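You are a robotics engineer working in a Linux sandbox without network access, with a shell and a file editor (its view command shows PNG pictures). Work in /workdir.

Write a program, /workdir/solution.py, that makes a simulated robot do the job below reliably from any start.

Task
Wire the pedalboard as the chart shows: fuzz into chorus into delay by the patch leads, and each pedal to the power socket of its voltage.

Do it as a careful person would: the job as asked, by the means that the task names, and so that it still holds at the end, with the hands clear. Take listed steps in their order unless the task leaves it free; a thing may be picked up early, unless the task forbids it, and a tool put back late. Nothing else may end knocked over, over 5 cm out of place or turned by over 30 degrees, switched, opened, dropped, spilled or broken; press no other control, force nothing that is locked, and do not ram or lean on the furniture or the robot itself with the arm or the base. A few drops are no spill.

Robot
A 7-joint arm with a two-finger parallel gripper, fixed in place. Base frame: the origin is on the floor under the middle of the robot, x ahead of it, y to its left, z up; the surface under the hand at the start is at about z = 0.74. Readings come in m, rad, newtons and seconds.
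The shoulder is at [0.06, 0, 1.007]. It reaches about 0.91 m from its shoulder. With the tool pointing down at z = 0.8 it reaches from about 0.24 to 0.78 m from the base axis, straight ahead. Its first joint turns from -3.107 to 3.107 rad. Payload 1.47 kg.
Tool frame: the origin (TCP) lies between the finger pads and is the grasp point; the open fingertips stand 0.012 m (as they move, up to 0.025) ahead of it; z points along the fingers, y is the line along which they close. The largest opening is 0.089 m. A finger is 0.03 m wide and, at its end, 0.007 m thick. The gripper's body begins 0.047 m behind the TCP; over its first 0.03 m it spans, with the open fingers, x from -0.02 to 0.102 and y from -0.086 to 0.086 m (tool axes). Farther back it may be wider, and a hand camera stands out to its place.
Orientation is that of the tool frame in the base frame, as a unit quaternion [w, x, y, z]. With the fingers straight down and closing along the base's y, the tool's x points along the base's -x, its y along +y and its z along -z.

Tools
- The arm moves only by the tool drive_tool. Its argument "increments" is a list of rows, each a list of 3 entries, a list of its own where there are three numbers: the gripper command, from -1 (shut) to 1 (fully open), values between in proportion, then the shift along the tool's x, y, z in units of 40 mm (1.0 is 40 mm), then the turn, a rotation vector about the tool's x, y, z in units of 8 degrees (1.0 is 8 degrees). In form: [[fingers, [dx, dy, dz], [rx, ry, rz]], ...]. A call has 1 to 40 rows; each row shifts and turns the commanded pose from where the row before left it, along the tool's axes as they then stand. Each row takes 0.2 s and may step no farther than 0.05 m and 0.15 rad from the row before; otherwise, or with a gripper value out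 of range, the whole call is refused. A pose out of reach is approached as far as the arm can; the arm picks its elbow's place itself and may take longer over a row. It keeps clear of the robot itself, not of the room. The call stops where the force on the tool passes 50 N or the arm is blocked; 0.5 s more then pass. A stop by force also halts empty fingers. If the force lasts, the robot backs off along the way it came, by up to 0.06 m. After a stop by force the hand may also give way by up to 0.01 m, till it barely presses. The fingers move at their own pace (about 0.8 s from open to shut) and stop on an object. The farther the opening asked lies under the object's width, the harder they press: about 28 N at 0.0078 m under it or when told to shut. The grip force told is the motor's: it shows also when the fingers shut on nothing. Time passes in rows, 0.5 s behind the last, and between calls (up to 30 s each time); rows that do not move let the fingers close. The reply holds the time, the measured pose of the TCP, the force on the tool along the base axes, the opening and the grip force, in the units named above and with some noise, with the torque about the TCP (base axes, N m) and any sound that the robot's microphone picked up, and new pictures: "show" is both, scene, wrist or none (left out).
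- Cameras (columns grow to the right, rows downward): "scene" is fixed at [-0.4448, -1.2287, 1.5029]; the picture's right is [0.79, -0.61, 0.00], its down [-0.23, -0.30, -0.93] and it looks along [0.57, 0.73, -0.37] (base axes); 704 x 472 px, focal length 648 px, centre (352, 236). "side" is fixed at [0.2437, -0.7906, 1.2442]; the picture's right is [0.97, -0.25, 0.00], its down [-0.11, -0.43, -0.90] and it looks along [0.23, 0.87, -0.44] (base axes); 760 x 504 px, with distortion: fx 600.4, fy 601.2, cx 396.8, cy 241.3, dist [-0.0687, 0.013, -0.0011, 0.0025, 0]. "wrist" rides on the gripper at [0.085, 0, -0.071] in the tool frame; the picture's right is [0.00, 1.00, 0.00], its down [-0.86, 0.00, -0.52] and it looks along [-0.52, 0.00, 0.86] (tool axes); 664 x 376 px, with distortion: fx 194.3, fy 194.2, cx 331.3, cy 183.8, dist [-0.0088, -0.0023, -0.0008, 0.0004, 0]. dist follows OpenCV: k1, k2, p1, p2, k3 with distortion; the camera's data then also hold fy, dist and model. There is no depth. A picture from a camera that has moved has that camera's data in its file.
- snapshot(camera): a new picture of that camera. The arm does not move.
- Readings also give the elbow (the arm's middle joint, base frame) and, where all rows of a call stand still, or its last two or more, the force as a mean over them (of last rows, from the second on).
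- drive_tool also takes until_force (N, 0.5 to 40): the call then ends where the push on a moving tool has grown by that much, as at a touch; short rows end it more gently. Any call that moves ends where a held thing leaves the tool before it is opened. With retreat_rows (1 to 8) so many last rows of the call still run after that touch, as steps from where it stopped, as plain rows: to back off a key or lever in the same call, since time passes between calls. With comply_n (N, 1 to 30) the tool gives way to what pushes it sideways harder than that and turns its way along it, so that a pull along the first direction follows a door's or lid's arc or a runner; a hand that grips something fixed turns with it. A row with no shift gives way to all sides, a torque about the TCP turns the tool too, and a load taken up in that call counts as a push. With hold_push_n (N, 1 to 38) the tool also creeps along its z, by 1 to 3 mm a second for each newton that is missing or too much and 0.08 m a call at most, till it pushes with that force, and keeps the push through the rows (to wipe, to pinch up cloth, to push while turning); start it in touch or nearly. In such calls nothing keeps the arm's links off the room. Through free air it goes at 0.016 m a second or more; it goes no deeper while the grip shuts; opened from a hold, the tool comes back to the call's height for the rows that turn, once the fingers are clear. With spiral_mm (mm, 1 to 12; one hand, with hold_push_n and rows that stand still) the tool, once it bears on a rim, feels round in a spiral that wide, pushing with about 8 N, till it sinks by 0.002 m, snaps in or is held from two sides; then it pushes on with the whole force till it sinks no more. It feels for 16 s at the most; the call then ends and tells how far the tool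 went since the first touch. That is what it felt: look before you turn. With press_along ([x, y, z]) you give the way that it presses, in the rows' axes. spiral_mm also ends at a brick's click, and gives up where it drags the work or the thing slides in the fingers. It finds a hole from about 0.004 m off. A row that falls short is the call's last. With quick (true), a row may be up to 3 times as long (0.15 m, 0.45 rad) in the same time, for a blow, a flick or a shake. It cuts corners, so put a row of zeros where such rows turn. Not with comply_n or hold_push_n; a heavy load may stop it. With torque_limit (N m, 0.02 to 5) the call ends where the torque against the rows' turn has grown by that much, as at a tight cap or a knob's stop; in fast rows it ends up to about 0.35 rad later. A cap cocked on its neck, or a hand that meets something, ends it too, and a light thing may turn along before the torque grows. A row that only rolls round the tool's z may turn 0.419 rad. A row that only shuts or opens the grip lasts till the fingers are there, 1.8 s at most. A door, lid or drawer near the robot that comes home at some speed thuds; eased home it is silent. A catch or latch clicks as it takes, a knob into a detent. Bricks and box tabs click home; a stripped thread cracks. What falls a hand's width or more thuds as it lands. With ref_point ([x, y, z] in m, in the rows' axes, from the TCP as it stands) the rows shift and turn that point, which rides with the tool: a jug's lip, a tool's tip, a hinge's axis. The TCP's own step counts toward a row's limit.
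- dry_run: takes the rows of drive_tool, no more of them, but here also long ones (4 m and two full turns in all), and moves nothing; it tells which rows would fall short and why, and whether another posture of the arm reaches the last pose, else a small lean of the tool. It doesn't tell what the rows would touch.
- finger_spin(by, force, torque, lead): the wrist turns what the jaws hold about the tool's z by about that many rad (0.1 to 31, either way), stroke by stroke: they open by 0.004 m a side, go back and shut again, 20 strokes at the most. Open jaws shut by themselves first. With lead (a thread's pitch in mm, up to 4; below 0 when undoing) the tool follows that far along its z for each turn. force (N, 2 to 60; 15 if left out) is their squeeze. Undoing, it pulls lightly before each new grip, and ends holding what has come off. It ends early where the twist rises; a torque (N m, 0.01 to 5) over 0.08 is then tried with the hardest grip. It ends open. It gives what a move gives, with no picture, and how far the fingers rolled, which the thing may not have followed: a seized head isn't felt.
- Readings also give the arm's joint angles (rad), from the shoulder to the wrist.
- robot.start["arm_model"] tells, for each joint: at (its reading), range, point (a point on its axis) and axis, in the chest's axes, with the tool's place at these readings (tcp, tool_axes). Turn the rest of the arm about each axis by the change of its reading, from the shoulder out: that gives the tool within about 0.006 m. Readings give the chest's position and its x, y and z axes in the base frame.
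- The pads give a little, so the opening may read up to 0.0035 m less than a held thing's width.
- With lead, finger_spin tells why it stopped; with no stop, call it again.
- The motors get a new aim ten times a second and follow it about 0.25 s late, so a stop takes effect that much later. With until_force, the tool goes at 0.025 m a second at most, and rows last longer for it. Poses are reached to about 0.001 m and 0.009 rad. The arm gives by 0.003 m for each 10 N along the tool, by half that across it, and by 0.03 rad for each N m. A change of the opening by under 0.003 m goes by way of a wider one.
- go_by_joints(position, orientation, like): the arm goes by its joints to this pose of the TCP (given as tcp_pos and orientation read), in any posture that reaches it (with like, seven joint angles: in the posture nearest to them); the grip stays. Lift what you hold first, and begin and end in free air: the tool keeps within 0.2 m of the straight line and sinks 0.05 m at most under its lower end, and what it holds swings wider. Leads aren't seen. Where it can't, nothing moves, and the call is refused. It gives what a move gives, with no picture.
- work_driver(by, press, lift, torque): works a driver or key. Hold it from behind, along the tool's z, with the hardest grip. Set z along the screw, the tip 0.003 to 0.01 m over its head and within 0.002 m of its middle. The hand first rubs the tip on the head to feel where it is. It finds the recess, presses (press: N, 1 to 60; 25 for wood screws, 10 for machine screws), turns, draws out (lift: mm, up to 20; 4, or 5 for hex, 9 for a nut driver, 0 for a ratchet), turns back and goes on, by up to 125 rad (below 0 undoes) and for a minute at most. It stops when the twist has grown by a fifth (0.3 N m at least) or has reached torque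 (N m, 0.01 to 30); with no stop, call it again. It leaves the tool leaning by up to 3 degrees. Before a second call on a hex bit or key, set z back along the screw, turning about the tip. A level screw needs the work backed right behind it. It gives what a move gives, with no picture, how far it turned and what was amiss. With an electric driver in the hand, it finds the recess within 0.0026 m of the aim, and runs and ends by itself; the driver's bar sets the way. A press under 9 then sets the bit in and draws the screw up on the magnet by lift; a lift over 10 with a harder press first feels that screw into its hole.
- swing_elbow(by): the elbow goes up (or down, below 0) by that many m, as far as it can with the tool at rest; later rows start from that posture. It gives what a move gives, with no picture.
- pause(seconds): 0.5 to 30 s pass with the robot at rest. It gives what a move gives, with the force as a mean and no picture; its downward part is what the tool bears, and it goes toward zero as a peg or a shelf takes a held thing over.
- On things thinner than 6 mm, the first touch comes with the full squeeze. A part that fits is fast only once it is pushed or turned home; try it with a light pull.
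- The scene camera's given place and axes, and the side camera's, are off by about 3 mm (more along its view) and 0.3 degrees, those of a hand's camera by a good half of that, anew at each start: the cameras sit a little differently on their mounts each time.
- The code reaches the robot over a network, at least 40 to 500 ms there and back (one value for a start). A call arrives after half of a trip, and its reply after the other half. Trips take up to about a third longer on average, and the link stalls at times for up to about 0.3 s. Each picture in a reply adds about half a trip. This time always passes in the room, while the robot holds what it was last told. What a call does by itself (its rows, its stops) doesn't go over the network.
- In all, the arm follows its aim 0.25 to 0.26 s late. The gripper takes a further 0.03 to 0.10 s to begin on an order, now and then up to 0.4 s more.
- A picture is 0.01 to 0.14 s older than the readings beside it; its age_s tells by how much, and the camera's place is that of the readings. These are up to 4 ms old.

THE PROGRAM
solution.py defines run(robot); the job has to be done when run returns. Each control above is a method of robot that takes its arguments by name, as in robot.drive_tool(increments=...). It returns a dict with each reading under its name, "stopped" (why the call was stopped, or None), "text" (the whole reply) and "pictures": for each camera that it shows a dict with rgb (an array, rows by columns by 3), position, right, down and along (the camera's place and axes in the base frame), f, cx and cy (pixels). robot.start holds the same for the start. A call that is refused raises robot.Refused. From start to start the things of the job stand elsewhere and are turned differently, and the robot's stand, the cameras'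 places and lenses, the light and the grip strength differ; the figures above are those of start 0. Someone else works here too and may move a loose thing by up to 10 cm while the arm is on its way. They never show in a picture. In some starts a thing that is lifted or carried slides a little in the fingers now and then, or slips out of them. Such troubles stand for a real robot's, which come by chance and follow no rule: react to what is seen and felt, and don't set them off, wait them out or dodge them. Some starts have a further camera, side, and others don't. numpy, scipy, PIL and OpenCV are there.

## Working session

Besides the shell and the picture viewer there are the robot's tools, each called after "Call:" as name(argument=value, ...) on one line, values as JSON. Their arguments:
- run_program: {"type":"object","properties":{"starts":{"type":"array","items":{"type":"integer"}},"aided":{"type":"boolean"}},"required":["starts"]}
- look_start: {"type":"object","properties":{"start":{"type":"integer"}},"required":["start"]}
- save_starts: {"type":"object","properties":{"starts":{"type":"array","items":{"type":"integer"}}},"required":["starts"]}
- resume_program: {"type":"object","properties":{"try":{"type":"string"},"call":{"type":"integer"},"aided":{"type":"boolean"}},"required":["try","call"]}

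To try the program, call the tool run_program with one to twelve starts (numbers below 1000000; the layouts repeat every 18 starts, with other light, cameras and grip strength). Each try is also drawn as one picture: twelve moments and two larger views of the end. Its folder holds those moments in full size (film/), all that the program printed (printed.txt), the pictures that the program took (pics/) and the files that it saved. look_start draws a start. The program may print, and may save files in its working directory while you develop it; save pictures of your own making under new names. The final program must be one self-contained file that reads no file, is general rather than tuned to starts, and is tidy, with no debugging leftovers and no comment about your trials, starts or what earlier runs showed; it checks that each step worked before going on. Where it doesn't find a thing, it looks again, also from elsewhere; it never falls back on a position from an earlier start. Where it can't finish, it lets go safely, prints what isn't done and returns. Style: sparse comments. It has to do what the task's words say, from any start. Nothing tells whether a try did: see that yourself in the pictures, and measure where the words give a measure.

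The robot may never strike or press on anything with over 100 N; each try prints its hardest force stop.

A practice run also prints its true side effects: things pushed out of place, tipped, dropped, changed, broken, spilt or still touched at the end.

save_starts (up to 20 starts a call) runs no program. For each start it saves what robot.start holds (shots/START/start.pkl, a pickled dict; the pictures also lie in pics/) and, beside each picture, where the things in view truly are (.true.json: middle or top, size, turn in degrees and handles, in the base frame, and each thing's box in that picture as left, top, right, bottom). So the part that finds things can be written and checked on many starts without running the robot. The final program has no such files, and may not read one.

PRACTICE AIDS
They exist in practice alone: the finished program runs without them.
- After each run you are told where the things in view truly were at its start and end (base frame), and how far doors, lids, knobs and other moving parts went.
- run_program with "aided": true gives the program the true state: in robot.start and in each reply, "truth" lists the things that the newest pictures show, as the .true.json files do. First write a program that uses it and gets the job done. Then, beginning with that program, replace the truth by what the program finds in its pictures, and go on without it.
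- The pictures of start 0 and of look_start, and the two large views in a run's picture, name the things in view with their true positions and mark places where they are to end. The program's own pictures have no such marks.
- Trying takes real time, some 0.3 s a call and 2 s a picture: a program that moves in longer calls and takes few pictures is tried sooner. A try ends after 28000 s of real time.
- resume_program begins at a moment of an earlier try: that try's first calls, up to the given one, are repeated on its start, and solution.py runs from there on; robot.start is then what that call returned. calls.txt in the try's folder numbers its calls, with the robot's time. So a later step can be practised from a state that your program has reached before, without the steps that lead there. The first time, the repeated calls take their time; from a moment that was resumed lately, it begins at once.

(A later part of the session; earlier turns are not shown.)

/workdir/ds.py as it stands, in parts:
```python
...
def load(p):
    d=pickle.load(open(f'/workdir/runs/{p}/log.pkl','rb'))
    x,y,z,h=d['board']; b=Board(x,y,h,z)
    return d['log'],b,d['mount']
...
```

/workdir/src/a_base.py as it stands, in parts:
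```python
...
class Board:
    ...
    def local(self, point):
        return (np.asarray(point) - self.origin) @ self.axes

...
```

```bash
cd /workdir; cat src/d_hand.py
```

```text
class Arm:
    """Kinematics, used to choose a posture in which the wrist has room to turn."""

    def __init__(self, start):
        model, chest = start['arm_model'], np.array(start['chest position'])
        self.zero, self.limits = np.array(model['at']), np.array(model['range'])
        self.points, self.axes = np.array(model['point']) + chest, np.array(model['axis'])
        self.tcp, self.tool = np.array(model['tcp']) + chest, np.array(model['tool_axes']).T

    def forward(self, joints):
        turn, shift, places = np.eye(3), np.zeros(3), []
        for point, axis, angle in zip(self.points, self.axes, joints - self.zero):
            places.append(turn @ point + shift)
            turn = turn @ spin(axis * angle)
            shift = places[-1] - turn @ point
        return turn @ self.tcp + shift, turn @ self.tool, places

    def swivel(self, joints):
        """How far the elbow is swung to the left of straight up."""
        places = self.forward(joints)[2]
        reach, elbow = places[5] - places[1], places[3] - places[1]
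        left = np.cross(UP, reach)
        return np.arctan2(elbow @ left, elbow @ np.cross(reach, left) / np.linalg.norm(reach))

    def solve(self, position, axes, swivel, side):
        """Joints for a pose, the last one unwound from its stop on that side; None if there are none."""
        def miss(joints):
            tcp, tool, _ = self.forward(joints)
            return np.r_[tcp - position, 0.2 * rotvec(axes.T @ tool), 0.1 * (self.swivel(joints) - swivel)]

        lean = np.sign(swivel)
        twist = wrap(np.arctan2(-axes[1, 0], -axes[0, 0]) - bearing(position))
        seed = [bearing(position) + 0.8 * lean, 0.8, -1.1 * lean, 1.8, 0.6 * lean, 1.1, side * np.pi - 0.5 * lean - twist]
        fit = least_squares(miss, seed, method='lm', xtol=1e-4, max_nfev=300)
        elbow, shoulder = self.forward(fit.x)[2][3][:2], self.points[1][:2]
        upper_arm = shoulder + np.linspace(0, 1, 6)[:, None] * (elbow - shoulder)
        clear = np.linalg.norm(upper_arm - MAST, axis=1).min() > 0.145
        free = np.all((fit.x > self.limits[:, 0] + 0.12) & (fit.x < self.limits[:, 1] - 0.12))
        return fit.x if fit.cost < 1e-6 and clear and free else None

    def postures(self, poses):
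        """Every (swivel, side) that serves all the poses, the plainest first."""
        for swivel in np.radians([35, 50, 65, 80]):
            for side in (-1, 1):
                if all(self.solve(*pose, side * swivel, side) is not None for pose in poses):
                    yield side * swivel, side


class Hand:
    def __init__(self, robot):
        self.robot, self.reading = robot, robot.start
        self.arm = Arm(robot.start)
        self.command = float(np.clip(2 * robot.start['opening'] / FULL_OPENING - 1, -1, 1))
        self.mount = np.zeros(6)

    @property
    def position(self):
        return np.array(self.reading['tcp_pos'], float)

    @property
    def axes(self):
        w, x, y, z = self.reading['orientation']
        return Rotation.from_quat([x, y, z, w]).as_matrix()

    @property
    def force(self):
        return np.array(self.reading.get('mean force', self.reading['wrist_force']), float)

    def rows(self, poses, pace):
        rows, here, facing = [], self.position, self.axes
        for position, axes in poses:
            shift, turn = position - here, rotvec(facing.T @ axes)
            n = int(max(np.linalg.norm(shift) / pace, np.linalg.norm(turn) / min(0.13, max(5 * pace, 0.02)))) + 1
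            for i in range(n):
                step = (facing @ spin(turn * i / n)).T @ shift / n
                rows.append([self.command, (step / 0.04).tolist(), (turn / n / np.radians(8)).tolist()])
            here, facing = position, axes
        return rows

    def drive(self, rows, **options):
        for first in range(0, len(rows), 40):
            self.reading = self.robot.drive_tool(increments=rows[first:first + 40], **options)
            if self.reading['stopped']:
                return False
        return True

    def rest(self, count):
        return [[self.command, [0, 0, 0], [0, 0, 0]]] * count

    def travel(self, *poses, pace=0.04, **options):
        """Straight lines through the poses; tells whether the hand got there unhindered."""
        return self.drive(self.rows(poses, pace), **options)

    def settle(self, position, axes, within):
        for attempt in range(4):
            if np.linalg.norm(self.position - position) < within and np.linalg.norm(rotvec(self.axes.T @ axes)) < 0.007:
                break
            self.drive(self.rows([(position, axes)], 0.02) + self.rest(1))

    def set_opening(self, opening):
        self.command = 2 * opening / FULL_OPENING - 1

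    def fingers(self, opening):
        self.set_opening(opening)
        self.drive(self.rest(1))

    def look(self, *poses):
        """A picture of the hand camera, after going through the poses."""
        rows = self.rows(poses, 0.04) + self.rest(2)
        self.drive(rows[:-40])
        if not self.drive(rows[-40:], show='wrist'):
            self.drive(self.rest(2), show='wrist')
        return View(self.reading['pictures']['wrist'], self.mount)

    @property
    def side(self):
        return 1 if self.reading['joint angles'][6] > 0 else -1

    def prepare(self, poses, clearings):
        """Takes up a posture that serves all the poses; it is changed high up, at one of the clearings."""
        joints = np.array(self.reading['joint angles'])
        now = self.arm.swivel(joints)
        same = self.arm.solve(self.position, self.axes, now, self.side)
        if same is not None and np.abs(same - joints).max() < 0.3 and now * self.side > 0.35:
            if all(self.arm.solve(*pose, now, self.side) is not None for pose in poses):
                return
        for swivel, side in self.arm.postures(poses):
            for position in clearings:
                axes = attitude(bearing(position) + 0.2 * side)
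                like = self.arm.solve(position, axes, swivel, side)
                if like is None:
                    continue
                raised = np.r_[self.position[:2], max(self.position[2], position[2] - 0.1)]
                self.travel((raised, self.axes), (position, attitude(bearing(position) + 0.2 * self.side)))
                try:
                    self.reading = self.robot.go_by_joints(
                        position=position.tolist(), like=like.tolist(),
                        orientation=Rotation.from_matrix(axes).as_quat()[[3, 0, 1, 2]].tolist())
                    return
                except self.robot.Refused:
                    continue
        raise Setback('no posture of the arm serves')
```

```bash
cd /workdir; cat src/e_job.py; cat dev3.py
```

```text
class Job:
    TRAVEL = 0.11

    def __init__(self, robot):
        self.robot, self.hand = robot, Hand(robot)
        self.board = None
        self.filled = {}
        self.places = {}
        self.mishaps = []

    def pose(self, x, y, z, turn=0.0, pitch=0.0):
        return self.board.point([x, y, z]), attitude(self.board.heading + turn, pitch)

    def prepare(self, poses):
        left = np.clip(self.board.local(poses[0][0])[1], -0.15, 0.15)
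        self.hand.prepare(poses, [self.board.point([-0.12, y, 0.24]) for y in (left, 0.0, -0.15)])

    def route(self, position, axes):
        """Poses that lead the empty hand to a pose, above the pedals and the leads."""
        level, here = self.board.origin[2] + self.TRAVEL, self.hand.position
        corners = [(np.r_[here[:2], level], self.hand.axes)] if here[2] < level - 0.005 else []
        corners += [(np.r_[position[:2], level], axes)] if position[2] < level - 0.005 else []
        return corners + [(position, axes)]

    def sight(self, *poses):
        view = self.hand.look(*poses)
        return Sight(view, self.board, self.hand.position, self.hand.axes, self.hand.reading['opening'])

    def sights_from(self, eyes):
        """Sights with the camera at these places in the board's axes, starting with the nearer end of the list."""
        poses = []
        for x, y, z in eyes:
            eye = self.board.point([min(x, -0.045), y, z])
            tcp = eye + 0.085 * unit(bearing(eye)) - 0.071 * UP
            tcp[:2] *= min(1.0, 0.735 / np.linalg.norm(tcp[:2]))
            poses.append((tcp, attitude(bearing(tcp))))
        if np.linalg.norm(poses[-1][0] - self.hand.position) < np.linalg.norm(poses[0][0] - self.hand.position):
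            poses.reverse()
        self.prepare(poses)
        self.hand.set_opening(0.02)
        return [self.sight(*self.route(*pose)) for pose in poses]

    # Finding the board

    def glance_for_board(self):
        views = [View(picture) for picture in self.robot.start['pictures'].values()]
        board = self.board or spot_board(views)
        if board is not None:
            yield board.point([-0.13, 0, 0.2])
        for way in (0.4, -0.3, 1.1, -1.0):
            yield 0.48 * unit(way) + (BENCH + 0.3) * UP

    def survey(self):
        """Finds the board, then measures it and the camera's mount on the rings of the sockets."""
        hand = self.hand
        for position in self.glance_for_board():
            pose = position, attitude(bearing(position), 0.1)
            hand.prepare([pose], [np.r_[position[:2], BENCH + 0.26]])
            raised = np.r_[hand.position[:2], max(hand.position[2], position[2] - 0.08)]
            board = spot_board([hand.look((raised, hand.axes), pose)])
            if board is None:
                continue
            self.board = board
            far = [(-0.12, 0.15, 0.11, 0, 0.3), (-0.12, -0.1, 0.11, -0.1, 0.3)]
            near = [(-0.05, -0.17, 0.085, -0.1, 0), (-0.06, -0.05, 0.085, -0.7, 0), (-0.08, 0.05, 0.1, -0.6, 0.4),
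                    (-0.06, 0.05, 0.085, 0.25, 0), (-0.05, 0.2, 0.085, 0, 0)]
            self.prepare([self.pose(*station) for station in far + near])
            views = [hand.look(self.pose(*station)) for station in far]
            self.board = match_sockets(views, self.board)
            if sum(len(sight_sockets(view, self.board, 0.005)) for view in views) < (12 - len(self.filled)) / 2:
                continue
            views += [hand.look(self.pose(*station)) for station in near]
            for reach in (0.005, 0.003, 0.002):
                sightings = [sight_sockets(View(view.picture, hand.mount), self.board, reach) for view in views]
                self.board, hand.mount, misses = fit_board(views, sightings, self.board)
            if np.sum(misses < 0.6) >= 2 * (12 - len(self.filled)):
                return
        raise Setback('the pedalboard is not to be found')

    def follow_board(self, sights):
        """Corrects the board's pose for small slides; tells whether the empty sockets are where they should be."""
        sightings, expected = [], 0
        for sight in sights:
            free = sight.clear * (1 - np.max([sight.colours[c] for c in ('yellow', 'white')], 0))
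            names = [name for name in SOCKETS if name not in self.filled
                     and abs(self.board.local(sight.view.origin)[1] - SOCKETS[name]) < 0.13
                     and sight.view.sample(cv2.erode(free, np.ones((7, 7))), self.board.socket(name)[None])[0] > 0.5]
            found = sight_sockets(sight.view, self.board, 0.004)
            sightings.append({name: found[name] for name in names if name in found})
            expected += len(names)
        count = sum(map(len, sightings))
        DEBUG['follow'] = (count, expected)
        if count < expected / 3:
            return False
        if count:
            self.board = fit_board([sight.view for sight in sights], sightings, self.board, self.hand.mount, 0.0004)[0]
        return True

    # Finding the plugs

    def locate(self, lead):
        """Close sights of the loose plugs of a lead, as a plan, and those plugs."""
        loose = sum(name not in self.filled for name in lead.sockets)
        sweeps = [[(x, y, z) for y in (-0.24, -0.08, 0.08, 0.24)] for x, z in ((-0.2, 0.24), (-0.1, 0.2), (-0.28, 0.22))]
        for attempt in range(8):
            if lead not in self.places:
                if not sweeps:
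                    break
                plan = Plan(self.board, self.sights_from(sweeps.pop(0)))
                for each in CHART:
                    for plug in plan.plugs(each)[:1] if any(name not in self.filled for name in each.sockets) else []:
                        self.places[each] = plug.middle
                continue
            x, y, _ = self.board.local(self.places[lead])
            sights = self.sights_from([(x - 0.095, y - 0.085, 0.2), (x - 0.035, y, 0.19), (x - 0.095, y + 0.085, 0.2)])
            if not self.follow_board(sights):
                self.survey()
                self.places.clear()
                continue
            plan = Plan(self.board, sights)
            plugs = plan.plugs(lead)[:loose]
            if not plugs:
                del self.places[lead]
                continue
            near = [plug for plug in plugs if np.linalg.norm(plug.middle - self.places[lead]) < 0.07]
            self.places[lead] = np.mean([plug.middle for plug in near or plugs[:1]], 0)
            if near:
                return plan, plugs
        raise Setback(f'no loose plug of the {lead.colour} lead is to be found')

    def inspect(self, names):
        """How far the plugs in these sockets stand out from being home; None where there is no plug."""
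        lefts = [SOCKETS[name] for name in names]
        span = np.linspace(min(lefts) - 0.03, max(lefts) + 0.03, 2 + int(np.ptp(lefts) / 0.12))
        sights = self.sights_from([(-0.05, y, 0.18) for y in span])
        return {name: gap_at(lead, name, self.board, [sight for sight in sights if
                                                      abs(self.board.local(sight.view.origin)[1] - SOCKETS[name]) < 0.13])
                for lead in CHART for name in lead.sockets if name in names}

    # Handling

    def grip_pose(self, spot, heading):
        return np.r_[spot[:2], self.board.origin[2] + FINGER_REACH + 0.0013], attitude(heading)

    def socket_pose(self, lead, name, gap=0.0):
        return self.pose(-GRIP_BEHIND - gap, SOCKETS[name], SOCKET_HEIGHT + FINGER_REACH + 0.0013 - lead.radius)

    def holding(self, radius):
        opening = self.hand.reading['opening']
        return abs(opening - 2 * radius) < 0.0012 if radius > 0.004 else 0.0008 < opening < 2 * radius + 0.0015

    def choose(self, clutter, plugs):
        """The most promising grip, and the socket to go to; none if the plug has to be laid out afresh first."""
        lead, board = clutter.lead, self.board
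        free = sorted((name for name in lead.sockets if name not in self.filled), key=SOCKETS.get)
        plugs = sorted(plugs, key=lambda plug: board.local(plug.middle)[1])
        if len(plugs) < len(free):
            free.sort(key=lambda name: np.linalg.norm(board.socket(name) - plugs[0].middle))
        options = []
        for plug, name in zip(plugs, free):
            ready = (abs(plug.nose[2] - board.origin[2] - lead.radius) < 0.003 and abs(plug.rise) < 0.12
                     and np.cos(plug.heading - board.heading) > 0
                     and any(self.hand.arm.postures([self.grip_pose(plug.middle, plug.heading), self.socket_pose(lead, name)])))
            covers = sum(ramp(abs(board.local(other.middle)[1] - SOCKETS[name]), 0.09, 0.02) for other in plugs if other is not plug)
            for grip in clutter.grips(plug):
                tried = sum(np.linalg.norm((grip.spot - spot)[:2]) < 0.012 for spot in self.mishaps)
                direct = ready and grip.on_body
                options.append((grip.cost + 0.4 * tried + (0.35 * covers if direct else 0.2 * grip.on_body), grip, name if direct else None))
        DEBUG['options'] = options
        return min(options, key=lambda option: option[0])[1:]

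    def take(self, plan, grip):
        """Shuts the fingers on the grip; gives the plug's pose as last seen."""
        hand, plug, bench = self.hand, grip.plug, self.board.origin[2]
        position, axes = self.grip_pose(grip.spot, grip.heading)
        hand.set_opening(2 * (grip.radius + PLAY))
        sight = self.sight(*self.route(position + 0.06 * UP + 0.008 * unit(grip.heading), axes))
        if grip.on_body:
            again = plug.fitted([sight], bench)
            DEBUG['again'] = again, again.likeness([sight])
            if again.likeness([sight]) < 0.4 or np.linalg.norm((again.nose - plug.nose)[:2]) > 0.005:
                raise Setback('the plug is no longer where it was')
            plug = plug.fitted(plan.sights + [sight], bench)
            position, axes = self.grip_pose(grip.spot + plug.middle - grip.plug.middle, grip.heading + plug.heading - grip.plug.heading)
        self.mishaps.append(grip.spot)
        if hand.travel((position + 0.04 * UP, axes), (position + 0.017 * UP, axes), pace=0.005, until_force=4):
            hand.settle(position + 0.017 * UP, axes, 0.001)
            hand.travel((position - 0.0006 * UP * (not grip.on_body), axes), pace=0.003, until_force=4)
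        if hand.position[2] - position[2] > max(grip.radius - 0.002, 0.0012):
            raise Setback('the fingers do not get down to the lead')
        hand.fingers(0)
        if not self.holding(grip.radius):
            raise Setback('the fingers did not shut on the lead alone')
        return plug

    def let_go(self, back=0.0):
        hand = self.hand
        hand.fingers(max(hand.reading['opening'], 0.004) + 0.008)
        position = hand.position + back * hand.axes[:, 0]
        clear = np.r_[position[:2], max(position[2], self.board.origin[2] + 0.085)]
        for attempt in range(3):
            if hand.travel((position, hand.axes), (clear, hand.axes), pace=0.005, until_force=5):
                break
            hand.fingers(min(hand.reading['opening'] + 0.008, 0.04))
            position, clear = hand.position + 0.01 * hand.axes[:, 0], clear + 0.015 * hand.axes[:, 0]

    def carry(self, radius, *poses):
        arrived = self.hand.travel(*poses, pace=0.005, until_force=6)
        if not self.holding(radius):
            raise Setback('the lead slipped from the fingers')
        return arrived

    def lay_out(self, clutter, grip):
        """Takes the held lead to where its plug lies in the clear, and lets go."""
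        hand, lead = self.hand, grip.plug.lead
        natural = wrap(bearing(grip.spot) - grip.plug.heading)
        turns = [turn for turn in (0.0, natural / 2, natural)
                 if np.cos(grip.heading + turn - self.board.heading) > 0 or turn == 0]
        anchor = next((self.board.socket(name) for name in lead.sockets if name in self.filled), None)
        spot, turn = clutter.resting_place(grip, turns, anchor)
        DEBUG['rest'] = spot, turn
        position, axes = self.grip_pose(spot, grip.heading + turn)
        level = position[2] + (0.055 if grip.on_body else 0.006)
        self.carry(grip.radius, (np.r_[hand.position[:2], max(level, hand.position[2])], hand.axes), (np.r_[position[:2], level], axes))
        hand.travel((np.r_[hand.position[:2], position[2] + 0.001], hand.axes), pace=0.005, until_force=4)
        self.places[lead] = hand.position + spin(turn * UP) @ (grip.plug.middle - grip.spot) * [1, 1, 0] - 0.02 * UP
        self.let_go()

    def push_home(self, lead, name, tip):
        """Pushes the held plug into the socket; tells whether it went home."""
        hand = self.hand
        socket, way, axes = self.board.socket(name), unit(self.board.heading), attitude(self.board.heading)
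        depth = (hand.position + hand.axes @ tip - socket) @ way
        hand.travel((hand.position + (lead.pin + 0.006 - depth) * way, axes), pace=0.0015, until_force=14)
        depth = (hand.position + hand.axes @ tip - socket) @ way
        DEBUG['depth'] = depth
        return 'snap' in str(hand.reading.get('heard')) and depth > lead.pin - 0.006

    def plug_in(self, plug, name):
        """Carries the held plug to the socket and seats it; tells whether that worked."""
        hand, lead, board = self.hand, plug.lead, self.board
        ahead = -hand.axes[:, 0] * [1, 1, 0]
        reach = (plug.nose - hand.position) @ ahead + lead.pin
        tip = hand.axes.T @ (reach * ahead + (board.origin[2] + lead.radius - hand.position[2]) * UP)
        DEBUG['tip'] = tip
        self.sight()
        aside = np.copysign(0.04, board.local(hand.position)[1] - SOCKETS[name])
        raised = np.r_[hand.position[:2], board.origin[2] + 0.085]
        if not self.carry(lead.radius, (raised, hand.axes), self.pose(-reach - 0.035, SOCKETS[name] + aside, 0.085)):
            return False
        if not self.follow_board([self.sight()]):
            return False
        way, axes = unit(self.board.heading), attitude(self.board.heading)
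        mouth = self.board.socket(name) - axes @ tip
        if not self.carry(lead.radius, (mouth - 0.012 * way + 0.026 * UP, axes), (mouth - 0.008 * way, axes)):
            return False
        self.sight()
        for rise in (0.0, 0.002, -0.002):
            hand.settle(mouth - 0.004 * way + rise * UP, axes, 0.0005)
            if self.push_home(lead, name, tip):
                return True
            hand.travel(((hand.position - ((hand.position - mouth) @ way + 0.006) * way), hand.axes), pace=0.002, until_force=16)
            if not self.holding(lead.radius):
                raise Setback('the lead slipped from the fingers')
        return False

    def advance(self, lead):
        """One step toward having this lead plugged in."""
        plan, plugs = self.locate(lead)
        clutter = Clutter(plan, lead, self.filled)
        grip, name = self.choose(clutter, plugs)
        self.prepare([self.grip_pose(grip.spot, grip.heading)] + ([self.socket_pose(lead, name)] if name else []))
        try:
            plug = self.take(plan, grip)
            firm = self.hand.position[2] - self.board.origin[2] - FINGER_REACH < lead.radius - 0.003
            if name and firm and self.plug_in(plug, name):
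                self.filled[name] = lead
                self.mishaps.clear()
                others = [other.middle for other in plugs if other is not grip.plug]
                self.places[lead] = others[0] if others else self.places[lead]
                self.let_go(0.006)
            else:
                self.lay_out(clutter, grip)
        except Setback:
            self.let_go()
            raise

    def work(self):
        self.survey()
        for lead in CHART:
            for attempt in range(14):
                if all(name in self.filled for name in lead.sockets):
                    break
                try:
                    self.advance(lead)
                except Setback as setback:
                    print(f'{lead.colour} lead: {setback}')
        print(self.inspect([name for lead in CHART for name in lead.sockets]))
        self.hand.travel(*self.route(*self.pose(-0.15, 0, 0.24)))


def run(robot):
    Job(robot).work()
import pickle, time, traceback, functools
import core
from core import *
from dev1 import Rec, axis_of
FRONT={'patch':0.006,'power':0.0135}
def truth(job,colour):
    for tag,r in reversed(job.robot.log):
        if r.get('pictures') and 'truth' in r:
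            return [(np.array(t['centre'])+axis_of(t)*FRONT[t['name'].split()[1]],axis_of(t)) for t in r['truth'] if t['name'].startswith(colour) and 'plug' in t['name']]
    return []
def mm(x): return np.round(np.asarray(x)*1000,1).tolist()
def loc(job,p): return np.round(job.board.local(p)*1000).astype(int).tolist()
def P(job,*a): print('%5.0f'%job.hand.reading['time'],*a)
def hook(name,after=None,before=None):
    f=getattr(Job,name)
    @functools.wraps(f)
    def g(job,*a,**k):
        old=job.robot.tag; job.robot.tag=name if name not in('sight','carry') else old
        if before: before(job,*a)
        try: out=f(job,*a,**k)
        finally: job.robot.tag=old
        if after: after(job,out,*a)
        return out
    setattr(Job,name,g)
def a_survey(j,o): P(j,'survey',j.board.origin.round(4),round(np.degrees(j.board.heading),2),mm(j.hand.mount))
def b_follow(j,s): j._b=j.board
def a_follow(j,o,s):
    d=j._b.local(j.board.origin); t=np.degrees(j.board.heading-j._b.heading)
    if not o or np.linalg.norm(d)>0.0005 or abs(t)>0.15 or DEBUG['follow'][0]<0.6*DEBUG['follow'][1]: P(j,'  follow',o,DEBUG['follow'],mm(d[:2]),round(t,2))
def a_locate(j,o,lead):
    T=truth(j,lead.colour)
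    P(j,lead.colour,'; '.join('%s %d like %.2f err %s'%(loc(j,p.nose),np.degrees(wrap(p.heading-j.board.heading)),p.like,round(min([np.linalg.norm(p.nose-t[0]) for t in T]+[9])*1000,1) if T else '') for p in o[1]))
def a_choose(j,o,c,plugs):
    g,name=o; best={}
    for cost,gr,n in DEBUG['options']:
        k=(plugs.index(gr.plug),'B' if gr.on_body else 'c'); best[k]=min(best.get(k,99),cost)
    P(j,'  ->',name or 'SHIFT',loc(j,g.spot)[:2],'body' if g.on_body else 'cable','%.2f'%g.cost,{'%d%s'%k:round(float(v),2) for k,v in best.items()})
    j.robot.log.append(('note',dict(kind='choose',board=(*j.board.origin,j.board.heading),colour=c.lead.colour,filled={k:v.colour for k,v in j.filled.items()},spot=g.spot,heading=g.heading)))
def a_take(j,o,plan,g): P(j,'  took open %.1f tip z %.1f F'%(j.hand.reading['opening']*1000,(j.hand.position[2]-j.board.origin[2]-FINGER_REACH)*1000),j.hand.force.round(1).tolist())
def a_sight(j,o,*a):
    h=j.hand
    if j.robot.tag=='plug_in':
        T=truth(j,j._lead.colour)
        j.robot.log.append(('note',dict(kind='held',tip=DEBUG['tip'],colour=j._lead.colour)))
        if T:
            n,ax=min(T,key=lambda t:np.linalg.norm(t[0]-h.position)); d=h.axes.T@(n+ax*j._lead.pin-h.position)-DEBUG['tip']
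            if np.abs(d).max()>0.0017: P(j,'  IN-HAND tip off',mm(d),'axis',(h.axes.T@ax).round(2).tolist())
def b_plug(j,plug,name): j._lead=plug.lead
def a_push(j,o,lead,name,tip): P(j,'  push',o,'depth %.1f'%(DEBUG['depth']*1000),j.hand.reading.get('heard'),(j.hand.reading['stopped'] or 'no stop')[:17])
def a_carry(j,o,*a):
    if not o: P(j,'  carry stopped',j.hand.reading['stopped'][:90],loc(j,j.hand.position))
def a_lay(j,o,c,g): P(j,'  laid',loc(j,DEBUG['rest'][0])[:2],round(np.degrees(DEBUG['rest'][1])))
def b_let(j,*a):
    if j.robot.tag=='': P(j,'  let go: open %.1f at'%(j.hand.reading['opening']*1000),loc(j,j.hand.position)) if not a else None
hook('survey',a_survey); hook('follow_board',a_follow,b_follow); hook('locate',a_locate); hook('choose',a_choose); hook('take',a_take); hook('sight',a_sight)
hook('plug_in',None,b_plug); hook('push_home',a_push); hook('carry',a_carry); hook('lay_out',a_lay); hook('let_go',None,b_let); hook('inspect')
def run(robot):
    robot=Rec(robot); j=Job(robot)
    try: j.work()
    except Exception: traceback.print_exc(file=__import__('sys').stdout)
    finally:
        print('calls',len(robot.log),'time',j.hand.reading['time'])
        pickle.dump(dict(log=robot.log,board=(*j.board.origin,j.board.heading),mount=j.hand.mount),open('log.pkl','wb'))
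```

```bash
cd /workdir; cat runs/009_start0/printed.txt | cut -c1-220
```

```text
   33 survey [ 0.5786 -0.023   0.7402] -0.37 [-0.1, -0.7, 0.7, 4.2, -1.8, 2.3]
   64 yellow [-73, 57, 8] 26 like 0.83 err 1.4; [-95, 103, 7] 26 like 0.83 err 1.1
   64   -> fuzz OUT [-112, 95] body 0.00 {'0B': 0.05, '0c': 0.49, '1B': 0.0, '1c': 0.47}
   80   took open 14.4 tip z 2.3 F [-0.0, 0.2, 0.1]
  108   push True depth 30.5 snap no stop
  120 yellow [-59, 42, 7] -27 like 0.82 err 0.7
  120   -> chorus IN [-75, 51] body 0.00 {'0B': 0.0, '0c': 0.47}
  134   took open 14.1 tip z 0.2 F [-0.2, -0.2, -0.1]
  158   push True depth 30.9 snap stopped in row 27
  170 red [-124, -140, 7] -10 like 0.84 err 0.9; [-115, -89, 7] -9 like 0.83 err 1.4
  170   -> SHIFT [-169, -79] cable 0.47 {'0B': 0.75, '0c': 0.58, '1B': 0.73, '1c': 0.47}
  188   took open 6.5 tip z 0.9 F [-0.1, -0.0, -0.3]
  197   laid [-209, -69] 0
  204 red [-152, -76, 7] -6 like 0.84 err 0.8; [-129, -136, 8] -3 like 0.83 err 0.9
  204   -> delay IN [-147, -135] body 0.06 {'1B': 0.06, '1c': 0.63, '0B': 0.77, '0c': 0.49}
  230   took open 14.5 tip z 1.2 F [-0.0, 0.1, 0.2]
  253   push True depth 30.3 snap stopped in row 27
  265 red [-132, -41, 8] 22 like 0.82 err 1.2
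  265   -> chorus OUT [-148, -48] body 0.47 {'0B': 0.47, '0c': 0.48}
  280   took open 14.1 tip z 3.5 F [0.2, 0.3, 0.6]
  281   IN-HAND tip off [-7.0, 0.2, -2.1] axis [-1.0, 0.0, -0.04]
  290   IN-HAND tip off [-6.6, 0.1, -1.4] axis [-1.0, -0.01, -0.04]
  296   IN-HAND tip off [-6.8, -1.0, -3.1] axis [-1.0, -0.01, -0.07]
  308   push False depth 23.4 snap stopped in row 24
  318   push False depth -3.3 None stopped in row 8:
  328   push False depth -1.4 None stopped in row 9:
  331   carry stopped stopped in row 3: the force on the tool changed by as much as was asked; the commanded pos [-49, -104, 58]
  336   laid [-108, 52] -33
  344   follow False (0, 9) [0.0, 0.0] 0.0
  379 survey [ 0.5667 -0.0196  0.7402] -2.81 [-0.5, -0.7, 0.6, 4.0, -1.8, 2.2]
red lead: no loose plug of the red lead is to be found
  482   follow True (6, 11) [0.3, -0.1] -0.02
red lead: no loose plug of the red lead is to be found
red lead: no loose plug of the red lead is to be found
  622   follow True (5, 10) [-0.0, 0.2] -0.01
red lead: no loose plug of the red lead is to be found
  694   follow True (4, 10) [0.1, -0.1] -0.0
red lead: no loose plug of the red lead is to be found
  752   follow True (4, 10) [-0.3, 0.1] 0.04
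red lead: no loose plug of the red lead is to be found
red lead: no loose plug of the red lead is to be found
  876   follow True (5, 10) [0.0, 0.1] -0.02
red lead: no loose plug of the red lead is to be found
  940   follow True (5, 10) [0.1, 0.0] 0.03
red lead: no loose plug of the red lead is to be found
red lead: no loose plug of the red lead is to be found
red lead: no loose plug of the red lead is to be found
black lead: no posture of the arm serves
black lead: no posture of the arm serves
black lead: no posture of the arm serves
black lead: no posture of the arm serves
black lead: no posture of the arm serves
black lead: no posture of the arm serves
black lead: no posture of the arm serves
black lead: no posture of the arm serves
black lead: no posture of the arm serves
black lead: no posture of the arm serves
black lead: no posture of the arm serves
black lead: no posture of the arm serves
black lead: no posture of the arm serves
black lead: no posture of the arm serves
 1111   follow True (5, 10) [-0.1, 0.2] 0.02
 1111 white [-14, -81, 7] 11 like 0.74 err 1.8; [-35, -26, 7] 11 like 0.71 err 1.0
 1111   -> SHIFT [-118, -42] cable 0.55 {'0B': 1.26, '0c': 1.72, '1B': 3.44, '1c': 0.55}
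 1124   took open 2.8 tip z 0.3 F [0.2, -0.3, 0.2]
 1134   laid [-138, 28] -17
 1142 white [-54, 15, 7] 8 like 0.80 err 1.4; [-15, -81, 8] 3 like 0.75 err 1.8
 1142   -> power 12V [-71, 12] body 0.00 {'1B': 1.06, '1c': 1.37, '0B': 0.0, '0c': 0.59}
 1154   took open 11.4 tip z 0.9 F [0.0, 0.0, 0.2]
 1176   push True depth 9.8 snap stopped in row 13
 1187   follow True (5, 9) [0.1, 0.1] 0.02
 1187 white [-15, -81, 8] 7 like 0.74 err 1.8
 1187   -> chorus 12V [-33, -84] body 1.01 {'0B': 1.01, '0c': 1.53}
white lead: the fingers do not get down to the lead
 1205   follow True (5, 9) [0.1, -0.1] -0.01
 1205 white [-15, -81, 8] 7 like 0.75 err 2.0
 1205   -> SHIFT [-63, -90] cable 1.21 {'0B': 1.29, '0c': 1.21}
white lead: the fingers do not get down to the lead
 1228 white [-16, -82, 7] 10 like 0.75 err 1.7
 1228   -> chorus 12V [-34, -85] body 0.97 {'0B': 1.37, '0c': 2.33}
white lead: the fingers do not get down to the lead
 1246   follow True (5, 9) [-0.2, 0.1] 0.01
 1246 white [-16, -82, 7] 9 like 0.74 err 1.5
 1246   -> chorus 12V [-33, -85] body 1.11 {'0B': 1.91, '0c': 2.14}
white lead: the fingers do not get down to the lead
 1268   follow True (5, 9) [0.2, -0.0] -0.02
 1268 white [-16, -82, 8] 9 like 0.74 err 2.1
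 1268   -> SHIFT [-64, -92] cable 1.73 {'0B': 2.38, '0c': 2.13}
white lead: the fingers do not get down to the lead
 1296   follow True (4, 9) [-0.1, -0.2] 0.03
 1296 white [-16, -84, 7] 8 like 0.77 err 0.9
 1296   -> SHIFT [-137, -109] cable 2.20 {'0B': 2.23, '0c': 2.2}
 1311   took open 4.4 tip z 0.2 F [0.2, -0.0, -0.1]
 1314   carry stopped stopped in row 8: the force on the tool changed by as much as was asked; the commanded pos [-137, -128, 35]
 1320   laid [-157, -189] -25
 1328 white [-22, -99, 9] 6 like 0.55 err 4.1
 1328   -> SHIFT [-111, -119] cable 0.56 {'0B': 3.91, '0c': 0.56}
white lead: the fingers do not get down to the lead
 1354 white [-19, -102, 9] 3 like 0.65 err 3.8
 1354   -> SHIFT [-142, -114] cable 1.50 {'0B': 3.24, '0c': 1.9}
white lead: the fingers do not get down to the lead
 1376 white [-19, -104, 9] 1 like 0.66 err 3.4
 1376   -> SHIFT [-142, -112] cable 1.31 {'0B': 3.19, '0c': 2.11}
 1390   took open 3.9 tip z 1.6 F [0.0, 0.1, -0.1]
 1393   carry stopped stopped in row 10: the force on the tool changed by as much as was asked; the commanded po [-142, -86, 34]
 1400   laid [-152, -52] -18
 1407 white [-33, -128, 7] -15 like 0.70 err 1.2
 1407   -> SHIFT [-153, -107] cable 0.67 {'0B': 1.76, '0c': 0.67}
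 1425   took open 4.2 tip z 2.6 F [0.5, -0.0, 0.3]
 1427   carry stopped stopped in row 9: the force on the tool changed by as much as was asked; the commanded pos [-151, -133, 34]
 1434   laid [-163, -187] 0
 1441 white [-51, -154, 7] -34 like 0.75 err 2.0
 1441   -> SHIFT [-72, -139] body 0.23 {'0B': 0.43}
 1454   took open 11.6 tip z 0.7 F [0.1, -0.0, 0.1]
 1469   laid [-92, -69] 18
 1476 white [-62, -77, 7] -14 like 0.78 err 1.3
 1476   -> chorus 12V [-80, -73] body 0.00 {'0B': 0.0, '0c': 0.48}
 1488   took open 11.9 tip z 1.2 F [0.0, 0.2, 0.0]
 1496   follow True (1, 2) [0.3, 0.1] -0.0
 1512   push True depth 9.5 snap stopped in row 14
 1523 blue [-67, -303, 7] -33 like 0.84 err 0.9; [-39, -260, 7] -33 like 0.83 err 1.1
 1523   -> power 18V [-54, -250] body 0.00 {'0B': 0.2, '0c': 0.47, '1B': 0.0, '1c': 0.47}
 1537   took open 12.1 tip z 1.6 F [0.1, 0.1, -0.2]
 1567   push True depth 9.5 snap stopped in row 13
 1588 blue [-110, -246, 8] -67 like 0.83 err 2.2
 1588   -> delay 18V [-117, -229] body 0.09 {'0B': 0.09, '0c': 0.6}
 1612   took open 11.6 tip z 2.6 F [-0.0, -0.1, 0.2]
 1614   IN-HAND tip off [0.1, -1.6, 1.8] axis [-0.99, -0.05, 0.16]
 1629   IN-HAND tip off [-0.2, -1.0, 1.8] axis [-0.99, -0.06, 0.16]
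 1644   push False depth 5.2 None stopped in row 11
 1654   push False depth 5.4 None stopped in row 12
 1665   push False depth 1.2 None stopped in row 10
 1683   laid [-157, -129] 37
 1690   follow True (2, 4) [-0.0, -0.3] -0.0
 1690 blue [-142, -140, 7] -40 like 0.83 err 1.2
 1690   -> SHIFT [-187, -90] cable 0.57 {'0B': 1.3, '0c': 0.57}
 1706   took open 2.8 tip z 0.9 F [0.1, 0.0, 0.1]
 1718   laid [-167, -190] 25
 1725 blue [-128, -218, 8] -63 like 0.83 err 1.3
 1725   -> delay 18V [-136, -202] body 0.00 {'0B': 0.0, '0c': 0.52}
 1744   took open 11.7 tip z 1.0 F [-0.3, -0.1, -0.1]
 1746   IN-HAND tip off [0.2, -0.8, 2.0] axis [-0.99, -0.04, 0.12]
 1776   push False depth 6.5 None stopped in row 12
 1787   push False depth 6.8 None stopped in row 12
 1798   push False depth 2.3 None stopped in row 9:
 1817   laid [-176, -132] 36
 1824   follow True (2, 4) [0.0, -0.1] 0.0
 1824 blue [-147, -152, 7] -40 like 0.82 err 0.8
 1824   -> delay 18V [-161, -141] body 0.58 {'0B': 0.58, '0c': 0.93}
 1838   took open 11.9 tip z 1.0 F [-0.0, 0.0, -0.0]
 1867   push True depth 9.2 snap stopped in row 13
{'fuzz OUT': np.float64(-0.002), 'chorus IN': np.float64(-0.002), 'chorus OUT': np.float64(0.008), 'delay IN': np.float64(-0.002), 'fuzz 9V': None, 'power 9V': None, 'chorus 12V': np.float64(0.003), 'power 12V': np.float
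calls 669 time 1888.3
```

```bash
cd /workdir; cat dev1.py ds.py t2.py; ls runs/009_start0 runs/009_start0/film
```

```text
import pickle, time
from core import *
KINDS={'patch':dict(r=0.007,front=0.006,pin=0.030),'power':dict(r=0.006,front=0.0135,pin=0.0095)}
LINKS=[('yellow','patch','fuzz OUT','chorus IN'),('red','patch','chorus OUT','delay IN'),('black','power','fuzz 9V','power 9V'),
       ('white','power','power 12V','chorus 12V'),('blue','power','power 18V','delay 18V')]
class Rec:
    def __init__(s,robot): s.r=robot; s.start=robot.start; s.Refused=robot.Refused; s.log=[('start',robot.start)]; s.tag=''
    def __getattr__(s,n):
        def f(**k):
            out=getattr(s.r,n)(**k)
            if n!='dry_run': s.log.append((s.tag,out))
            return out
        return f
def axis_of(t):
    y=np.radians(t['yaw']+90); ti=np.radians(t['tilt'])
    return np.array([np.cos(y)*np.sin(ti),np.sin(y)*np.sin(ti),-np.cos(ti)])
class Job:
    def __init__(s,robot):
        s.robot=robot; s.hand=Hand(robot)
    def pose(s,x,y,z,turn=0,pitch=0): return s.board.point([x,y,z]),attitude(s.board.heading+turn,pitch)
    def safe(s,side): return s.pose(-0.16,0,0.24,side*0.3)
    def survey(s):
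        h=s.hand; s.robot.tag='survey'
        s.board=spot_board([View(p) for p in s.robot.start['pictures'].values()])
        stations=[s.pose(-0.09,0.15,0.11,0,0.3),s.pose(-0.09,-0.1,0.11,-0.1,0.3),s.pose(-0.05,-0.17,0.07,-0.1),s.pose(-0.06,-0.05,0.07,-0.7),s.pose(-0.08,0.05,0.1,-0.6,0.4),s.pose(-0.06,0.05,0.07,0.25),s.pose(-0.05,0.2,0.07,0)]
        print('prepare',h.prepare(stations,s.safe))
        h.travel(s.pose(-0.13,0,0.18,-0.1)); v=h.look(); b=spot_board([v]); print('rough',s.board.origin,s.board.heading,b.origin,b.heading); s.board=b
        views=[]
        for x,y,z,t,p in [(-0.11,0.15,0.11,0,0.3),(-0.11,-0.1,0.11,-0.1,0.3)]:
            h.travel(s.pose(x,y,z,t,p)); views.append(h.look())
        s.board=match_sockets(views,s.board); print('match',s.board.origin,s.board.heading)
        for x,y,z,t,p in [(-0.05,-0.17,0.07,-0.1,0),(-0.06,-0.05,0.07,-0.7,0),(-0.08,0.05,0.1,-0.6,0.4),(-0.06,0.05,0.07,0.25,0),(-0.05,0.2,0.07,0,0)]:
            h.travel(s.pose(x,y,z,t,p)); views.append(h.look()); print('   J',h.reading['joint angles'])
        for reach in (0.005,0.002):
            seen=[sight_sockets(View(v.picture,h.mount),s.board,reach) for v in views]
            s.board,h.mount,miss=fit_board(views,seen,s.board)
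            print('fit',s.board.origin.round(4),round(np.degrees(s.board.heading),2),(h.mount*1000).round(2),[len(x) for x in seen],np.percentile(miss,[50,90]).round(2))
    def plugs(s,colour):
        return [t for t in s.hand.reading.get('truth',[]) if t['name'].startswith(colour) and 'plug' in t['name']]
    def overview(s):
        h=s.hand; s.robot.tag='overview'
        h.travel((np.r_[h.position[:2],max(0.86,h.position[2])],h.axes))
        side=np.sign(h.reading['joint angles'][6])
        for y in ((0.12,-0.12) if s.board.local(h.position)[1]>0 else (-0.12,0.12)):
            h.travel(s.pose(-0.04,y,0.17,0.1*side)); h.look()
            yield
    def held(s,colour,tag):
        h=s.hand; s.robot.tag=tag; h.look()
        c=sorted(s.plugs(colour),key=lambda t:np.linalg.norm(t['centre']-h.position))
        if not c: print('   ',tag,'not in truth',h.reading['opening']); return None
        t=c[0]; loc=h.axes.T@(t['centre']-h.position); ax=h.axes.T@axis_of(t)
        print('   ',tag,'in hand mm',(loc*1000).round(1),'axis',ax.round(2),'open',h.reading['opening'],h.reading['grip_force'],'F',h.force)
        return (loc,ax) if np.linalg.norm(loc)<0.05 and h.reading['opening']>0.008 else None
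    def end(s,colour,kind,name,left):
        h=s.hand; K=KINDS[kind]; found={}
        for _ in s.overview():
            for t in s.plugs(colour): found[tuple(np.round(t['centre'],2))]=t
        free=[t for t in found.values() if not (t['centre'][2]>0.77 and s.board.local(t['centre'])[0]>-0.02)]
        print(name,colour,[(s.board.local(t['centre']).round(3).tolist(),round(np.degrees(wrap(np.radians(t['yaw']+90)-s.board.heading))),t['tilt']) for t in free])
        if not free: raise Setback('no plug')
        t=max(free,key=lambda t:s.board.local(t['centre'])[1]*(1 if left else -1))
        n=unit(s.board.heading)
        for attempt in range(3):
            hd=np.radians(t['yaw']+90); c=np.array(t['centre']); g=c+unit(hd)*(K['front']-0.018); g[2]=max(c[2]+0.0205,0.7665)
            if not h.prepare([(g,attitude(hd)),(s.board.socket(name)-0.018*n+0.02*UP,attitude(s.board.heading))],s.safe): raise Setback('posture')
            s.robot.tag='hover'; h.command=2*(2*K['r']+0.016)/FULL_OPENING-1
            h.travel((g+0.07*UP+0.035*unit(hd),attitude(hd))); h.look()
            h.travel((g+0.045*UP,attitude(hd))); h.look()
            t2=min(s.plugs(colour) or [t],key=lambda q:np.linalg.norm(q['centre']-c))
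            if np.linalg.norm(t2['centre']-c)<0.003: break
            print('   MOVED',t['centre'],t2['centre']); t=t2
        h.settle(g+0.045*UP,attitude(hd),0.001)
        s.robot.tag='down'
        ok=h.travel((g+0.006*UP,attitude(hd)),pace=0.005,until_force=5); 
        if ok: ok=h.travel((g,attitude(hd)),pace=0.002,until_force=5)
        print('    down',ok,((h.position-g)*1000).round(1),'J',h.reading['joint angles']); h.look()
        h.fingers(0); s.held(colour,'shut')
        h.travel((h.position+0.055*UP,h.axes),pace=0.015)
        if not s.held(colour,'lift'): raise Setback('lost')
        R=attitude(s.board.heading); S=s.board.socket(name)
        front=S-n*(0.018+K['pin']+0.012)+0.02*UP
        h.travel((front+0.025*UP-0.02*n,R),(front+0.02*UP,R),(front,R),pace=0.015)
        got=s.held(colour,'front')
        if not got: raise Setback('lost')
        loc,ax=got
        R=attitude(s.board.heading,np.arcsin(ax[2])*(abs(ax[2])>0.03))
        tip=loc+ax*(K['front']+K['pin']); tip[1]=0
        h.settle(S-n*0.008-R@tip,R); h.settle(S-n*0.003-R@tip,R,0.0004)
        print('    aim err',(s.board.axes.T@(h.position+h.axes@tip-S)*1000).round(1)); s.held(colour,'aim')
        s.robot.tag='push'; t0=h.reading['time']
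        h.drive(h.rest(10),hold_push_n=16,spiral_mm=5,press_along=(h.axes.T@n).tolist())
        print('    push',(s.board.axes.T@(h.position+h.axes@tip-S)*1000).round(1),h.force,'%.1fs'%(h.reading['time']-t0),[l for l in h.reading['text'].split('\n') if l.split(':')[0] not in h.reading or 'stopped' in l], [k for k in h.reading if k not in s.robot.start])
        s.held(colour,'pushed')
        h.fingers(2*K['r']+0.010); h.look()
        p=h.position
        h.travel((p-0.008*n,h.axes),pace=0.004); print('    back',(s.board.axes.T@(h.position-p)*1000).round(1))
        h.travel((h.position+0.05*UP-0.005*n,R),pace=0.015); s.robot.tag='after'; h.look()
        t=min(s.plugs(colour) or [t],key=lambda q:np.linalg.norm(q['centre']-S))
        print('    seated',((s.board.local(t['centre']+axis_of(t)*K['front'])-s.board.local(S))*1000).round(1),t['tilt'])
def run(robot):
    robot=Rec(robot); j=Job(robot)
    try:
        j.survey()
        for colour,kind,a,b in LINKS:
            for name,left in ((a,True),(b,False)):
                for attempt in range(3):
                    try: j.end(colour,kind,name,left); break
                    except Setback as e:
                        print('   SETBACK',e); j.hand.fingers(0.03)
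        for _ in j.overview(): pass
    finally:
        pickle.dump(dict(log=robot.log,board=(*j.board.origin,j.board.heading),mount=j.hand.mount),open('log.pkl','wb'))
import pickle
from core import *
from dev1 import axis_of
def load(p):
    d=pickle.load(open(f'/workdir/runs/{p}/log.pkl','rb'))
    x,y,z,h=d['board']; b=Board(x,y,h,z)
    return d['log'],b,d['mount']
RUNS=['007_start0','008_start2','008_start8','008_start15']
def shots(p):
    log,b,m=load(p)
    return [(i,tag,View(r['pictures']['wrist'],m),r) for i,(tag,r) in enumerate(log) if r.get('pictures') and 'wrist' in r['pictures']],b
def pose_of(r):
    w,x,y,z=r['orientation']; return np.array(r['tcp_pos']),Rotation.from_quat([x,y,z,w]).as_matrix()
def sight(v,b,r): return Sight(v,b,*pose_of(r),r['opening'])
FRONT={'patch':0.006,'power':0.0135}
def true_plugs(r,colour):
    return [(np.array(t['centre'])+axis_of(t)*FRONT[t['name'].split()[1]],axis_of(t)) for t in r['truth'] if t['name'].startswith(colour) and 'plug' in t['name']]
import sys
from ds import *
def sheet(ims,cols,out,scale=1):
    h,w=ims[0].shape[:2]; rows=-(-len(ims)//cols); M=np.zeros((rows*h,cols*w,3),np.uint8)
    for i,im in enumerate(ims): M[i//cols*h:i//cols*h+h,i%cols*w:i%cols*w+w]=im
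    if scale!=1: M=cv2.resize(M,None,fx=scale,fy=scale,interpolation=cv2.INTER_CUBIC if scale>1 else cv2.INTER_AREA)
    cv2.imwrite(out,M[...,::-1])
if __name__=='__main__':
    S,b=shots(sys.argv[1]); D={i:v for i,t,v,r in S}
    sheet([D[int(i)].rgb for i in sys.argv[2:]],2,'tmp/a.png')
runs/009_start0:
calls.txt
film
film.png
log.pkl
pics
printed.txt
solution.py

runs/009_start0/film:
00_0s.png
01_70s.png
02_108s.png
03_186s.png
04_308s.png
05_431s.png
06_681s.png
07_898s.png
08_1116s.png
09_1374s.png
10_1611s.png
11_1889s.png
```

```bash
cd /workdir; python3 -c "
from ds import *
log,b,m=load('009_start0')
for i,(t,r) in enumerate(log):
    if t=='note': continue
    if 262<r['time']<345: print(i,t,r['time'],np.round(b.local(r['tcp_pos'])*1000,1),r['wrist_force'],r['opening'],r.get('heard'),bool(r.get('pictures')),(r['stopped'] or '')[:60])
"
```

```text
101 locate 262.5 [-101.7 -105.   119.4] [-0.6, -0.1, 0.3] 0.0199 None True 
102 locate 264.9 [-168.    -4.8  128.5] [-0.9, 0.1, -0.2] 0.0199 None True 
104 take 271.0 [-125.9  -51.6   85.4] [0.0, -0.3, -0.5] 0.023 None True 
105 take 274.4 [-134.2  -57.3   44.2] [0.6, 0.6, -0.1] 0.023 None False 
106 take 275.8 [-133.4  -56.4   43.5] [-0.8, -0.9, 0.3] 0.023 None False 
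107 take 278.2 [-132.9  -55.4   28.4] [0.3, 1.9, 1.7] 0.023 None False stopped in row 6: the force on the tool changed by as much a
108 take 279.9 [-133.1  -55.4   28.5] [-0.1, -0.1, -0.5] 0.0141 None False 
109 plug_in 281.3 [-133.   -55.4   28.5] [-0.5, -0.9, 0.5] 0.0141 None True 
111 plug_in 288.2 [-67.  -74.1  84.2] [0.3, 0.2, -1.5] 0.0141 None False 
112 plug_in 289.5 [-67.1 -73.8  84.1] [-0.1, -0.3, -0.1] 0.0141 None True 
114 plug_in 294.2 [ -38.4 -113.5   58.6] [-0.6, -0.8, -0.1] 0.0141 None False 
115 plug_in 295.6 [ -38.4 -113.3   58.7] [0.8, -0.1, -0.3] 0.0141 None True 
117 plug_in 297.4 [ -35.3 -112.1   58.6] [-1.9, -0.1, -2.4] 0.0141 None False 
118 plug_in 298.9 [ -35.2 -111.8   58.8] [-3.8, -1.3, -2.6] 0.0141 None False 
119 plug_in 300.2 [ -35.2 -111.9   58.4] [-5.5, -0.7, -3.6] 0.0141 None False 
120 plug_in 301.6 [ -35.1 -111.8   58.6] [-6.9, -1.0, -2.9] 0.0141 None False 
121 push_home 307.5 [  -6.8 -110.4   59.8] [-0.4, 0.1, -2.6] 0.0141 snap False stopped in row 24: the force on the tool changed by as much 
122 plug_in 310.1 [ -12.8 -110.9   61.9] [-3.1, 1.9, 0.3] 0.0141 None False stopped in row 8: the force on the tool changed by as much a
123 plug_in 311.8 [ -26.4 -109.    62.5] [14.8, 1.0, -6.5] 0.0141 None False 
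124 plug_in 313.1 [ -32.1 -108.8   62.6] [16.3, 4.6, -6.1] 0.0141 None False 
125 plug_in 314.6 [ -32.3 -109.    62.4] [18.8, 9.1, -3.6] 0.0141 None False 
126 plug_in 315.9 [ -33.5 -109.6   62. ] [18.5, 10.7, -1.1] 0.0141 None False 
127 push_home 318.5 [ -33.3 -109.4   61.5] [-0.3, 1.1, 0.0] 0.0141 None False stopped in row 8: the force on the tool changed by as much a
128 plug_in 319.9 [ -33.5 -109.1   61.4] [5.3, 1.3, -2.9] 0.0141 None False 
129 plug_in 321.2 [ -33.9 -109.4   60.1] [1.5, 8.0, 5.9] 0.0141 None False 
130 plug_in 322.5 [ -33.8 -109.7   59.6] [-1.4, 11.8, 10.7] 0.0141 None False 
131 plug_in 324.0 [ -33.8 -109.7   59.4] [-0.5, 14.9, 14.4] 0.0141 None False 
132 plug_in 325.3 [ -33.4 -109.4   58.7] [-1.9, 17.6, 17.0] 0.0141 None False 
133 push_home 328.1 [ -31.1 -108.6   55.9] [-2.4, 4.1, 2.5] 0.0141 None False stopped in row 9: the force on the tool changed by as much a
134 plug_in 329.7 [ -31.5 -108.2   56.2] [10.0, 0.5, -2.1] 0.0141 None False 
135 lay_out 331.3 [ -32.5 -108.5   58.1] [-2.5, 1.6, 1.2] 0.0141 None False stopped in row 3: the force on the tool changed by as much a
136 lay_out 332.8 [ -32.5 -108.4   57.7] [0.0, 0.5, -0.9] 0.0141 None False stopped in row 2: the force on the tool changed by as much a
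137 let_go 334.1 [ -32.4 -108.9   57.8] [0.4, 0.0, 0.4] 0.0215 None False 
138 let_go 336.5 [ -32.1 -108.6   85.3] [0.1, 0.1, -0.4] 0.0215 None False 
139 locate 338.6 [-43.  -32.2 128.8] [-0.5, 0.0, 0.1] 0.0201 None True 
140 locate 341.0 [  17.6 -132.   120.8] [-0.2, -0.6, -0.5] 0.0201 None True 
141 locate 343.5 [ -47.1 -234.1  126.9] [-0.2, -0.6, -0.5] 0.0201 None True 
```

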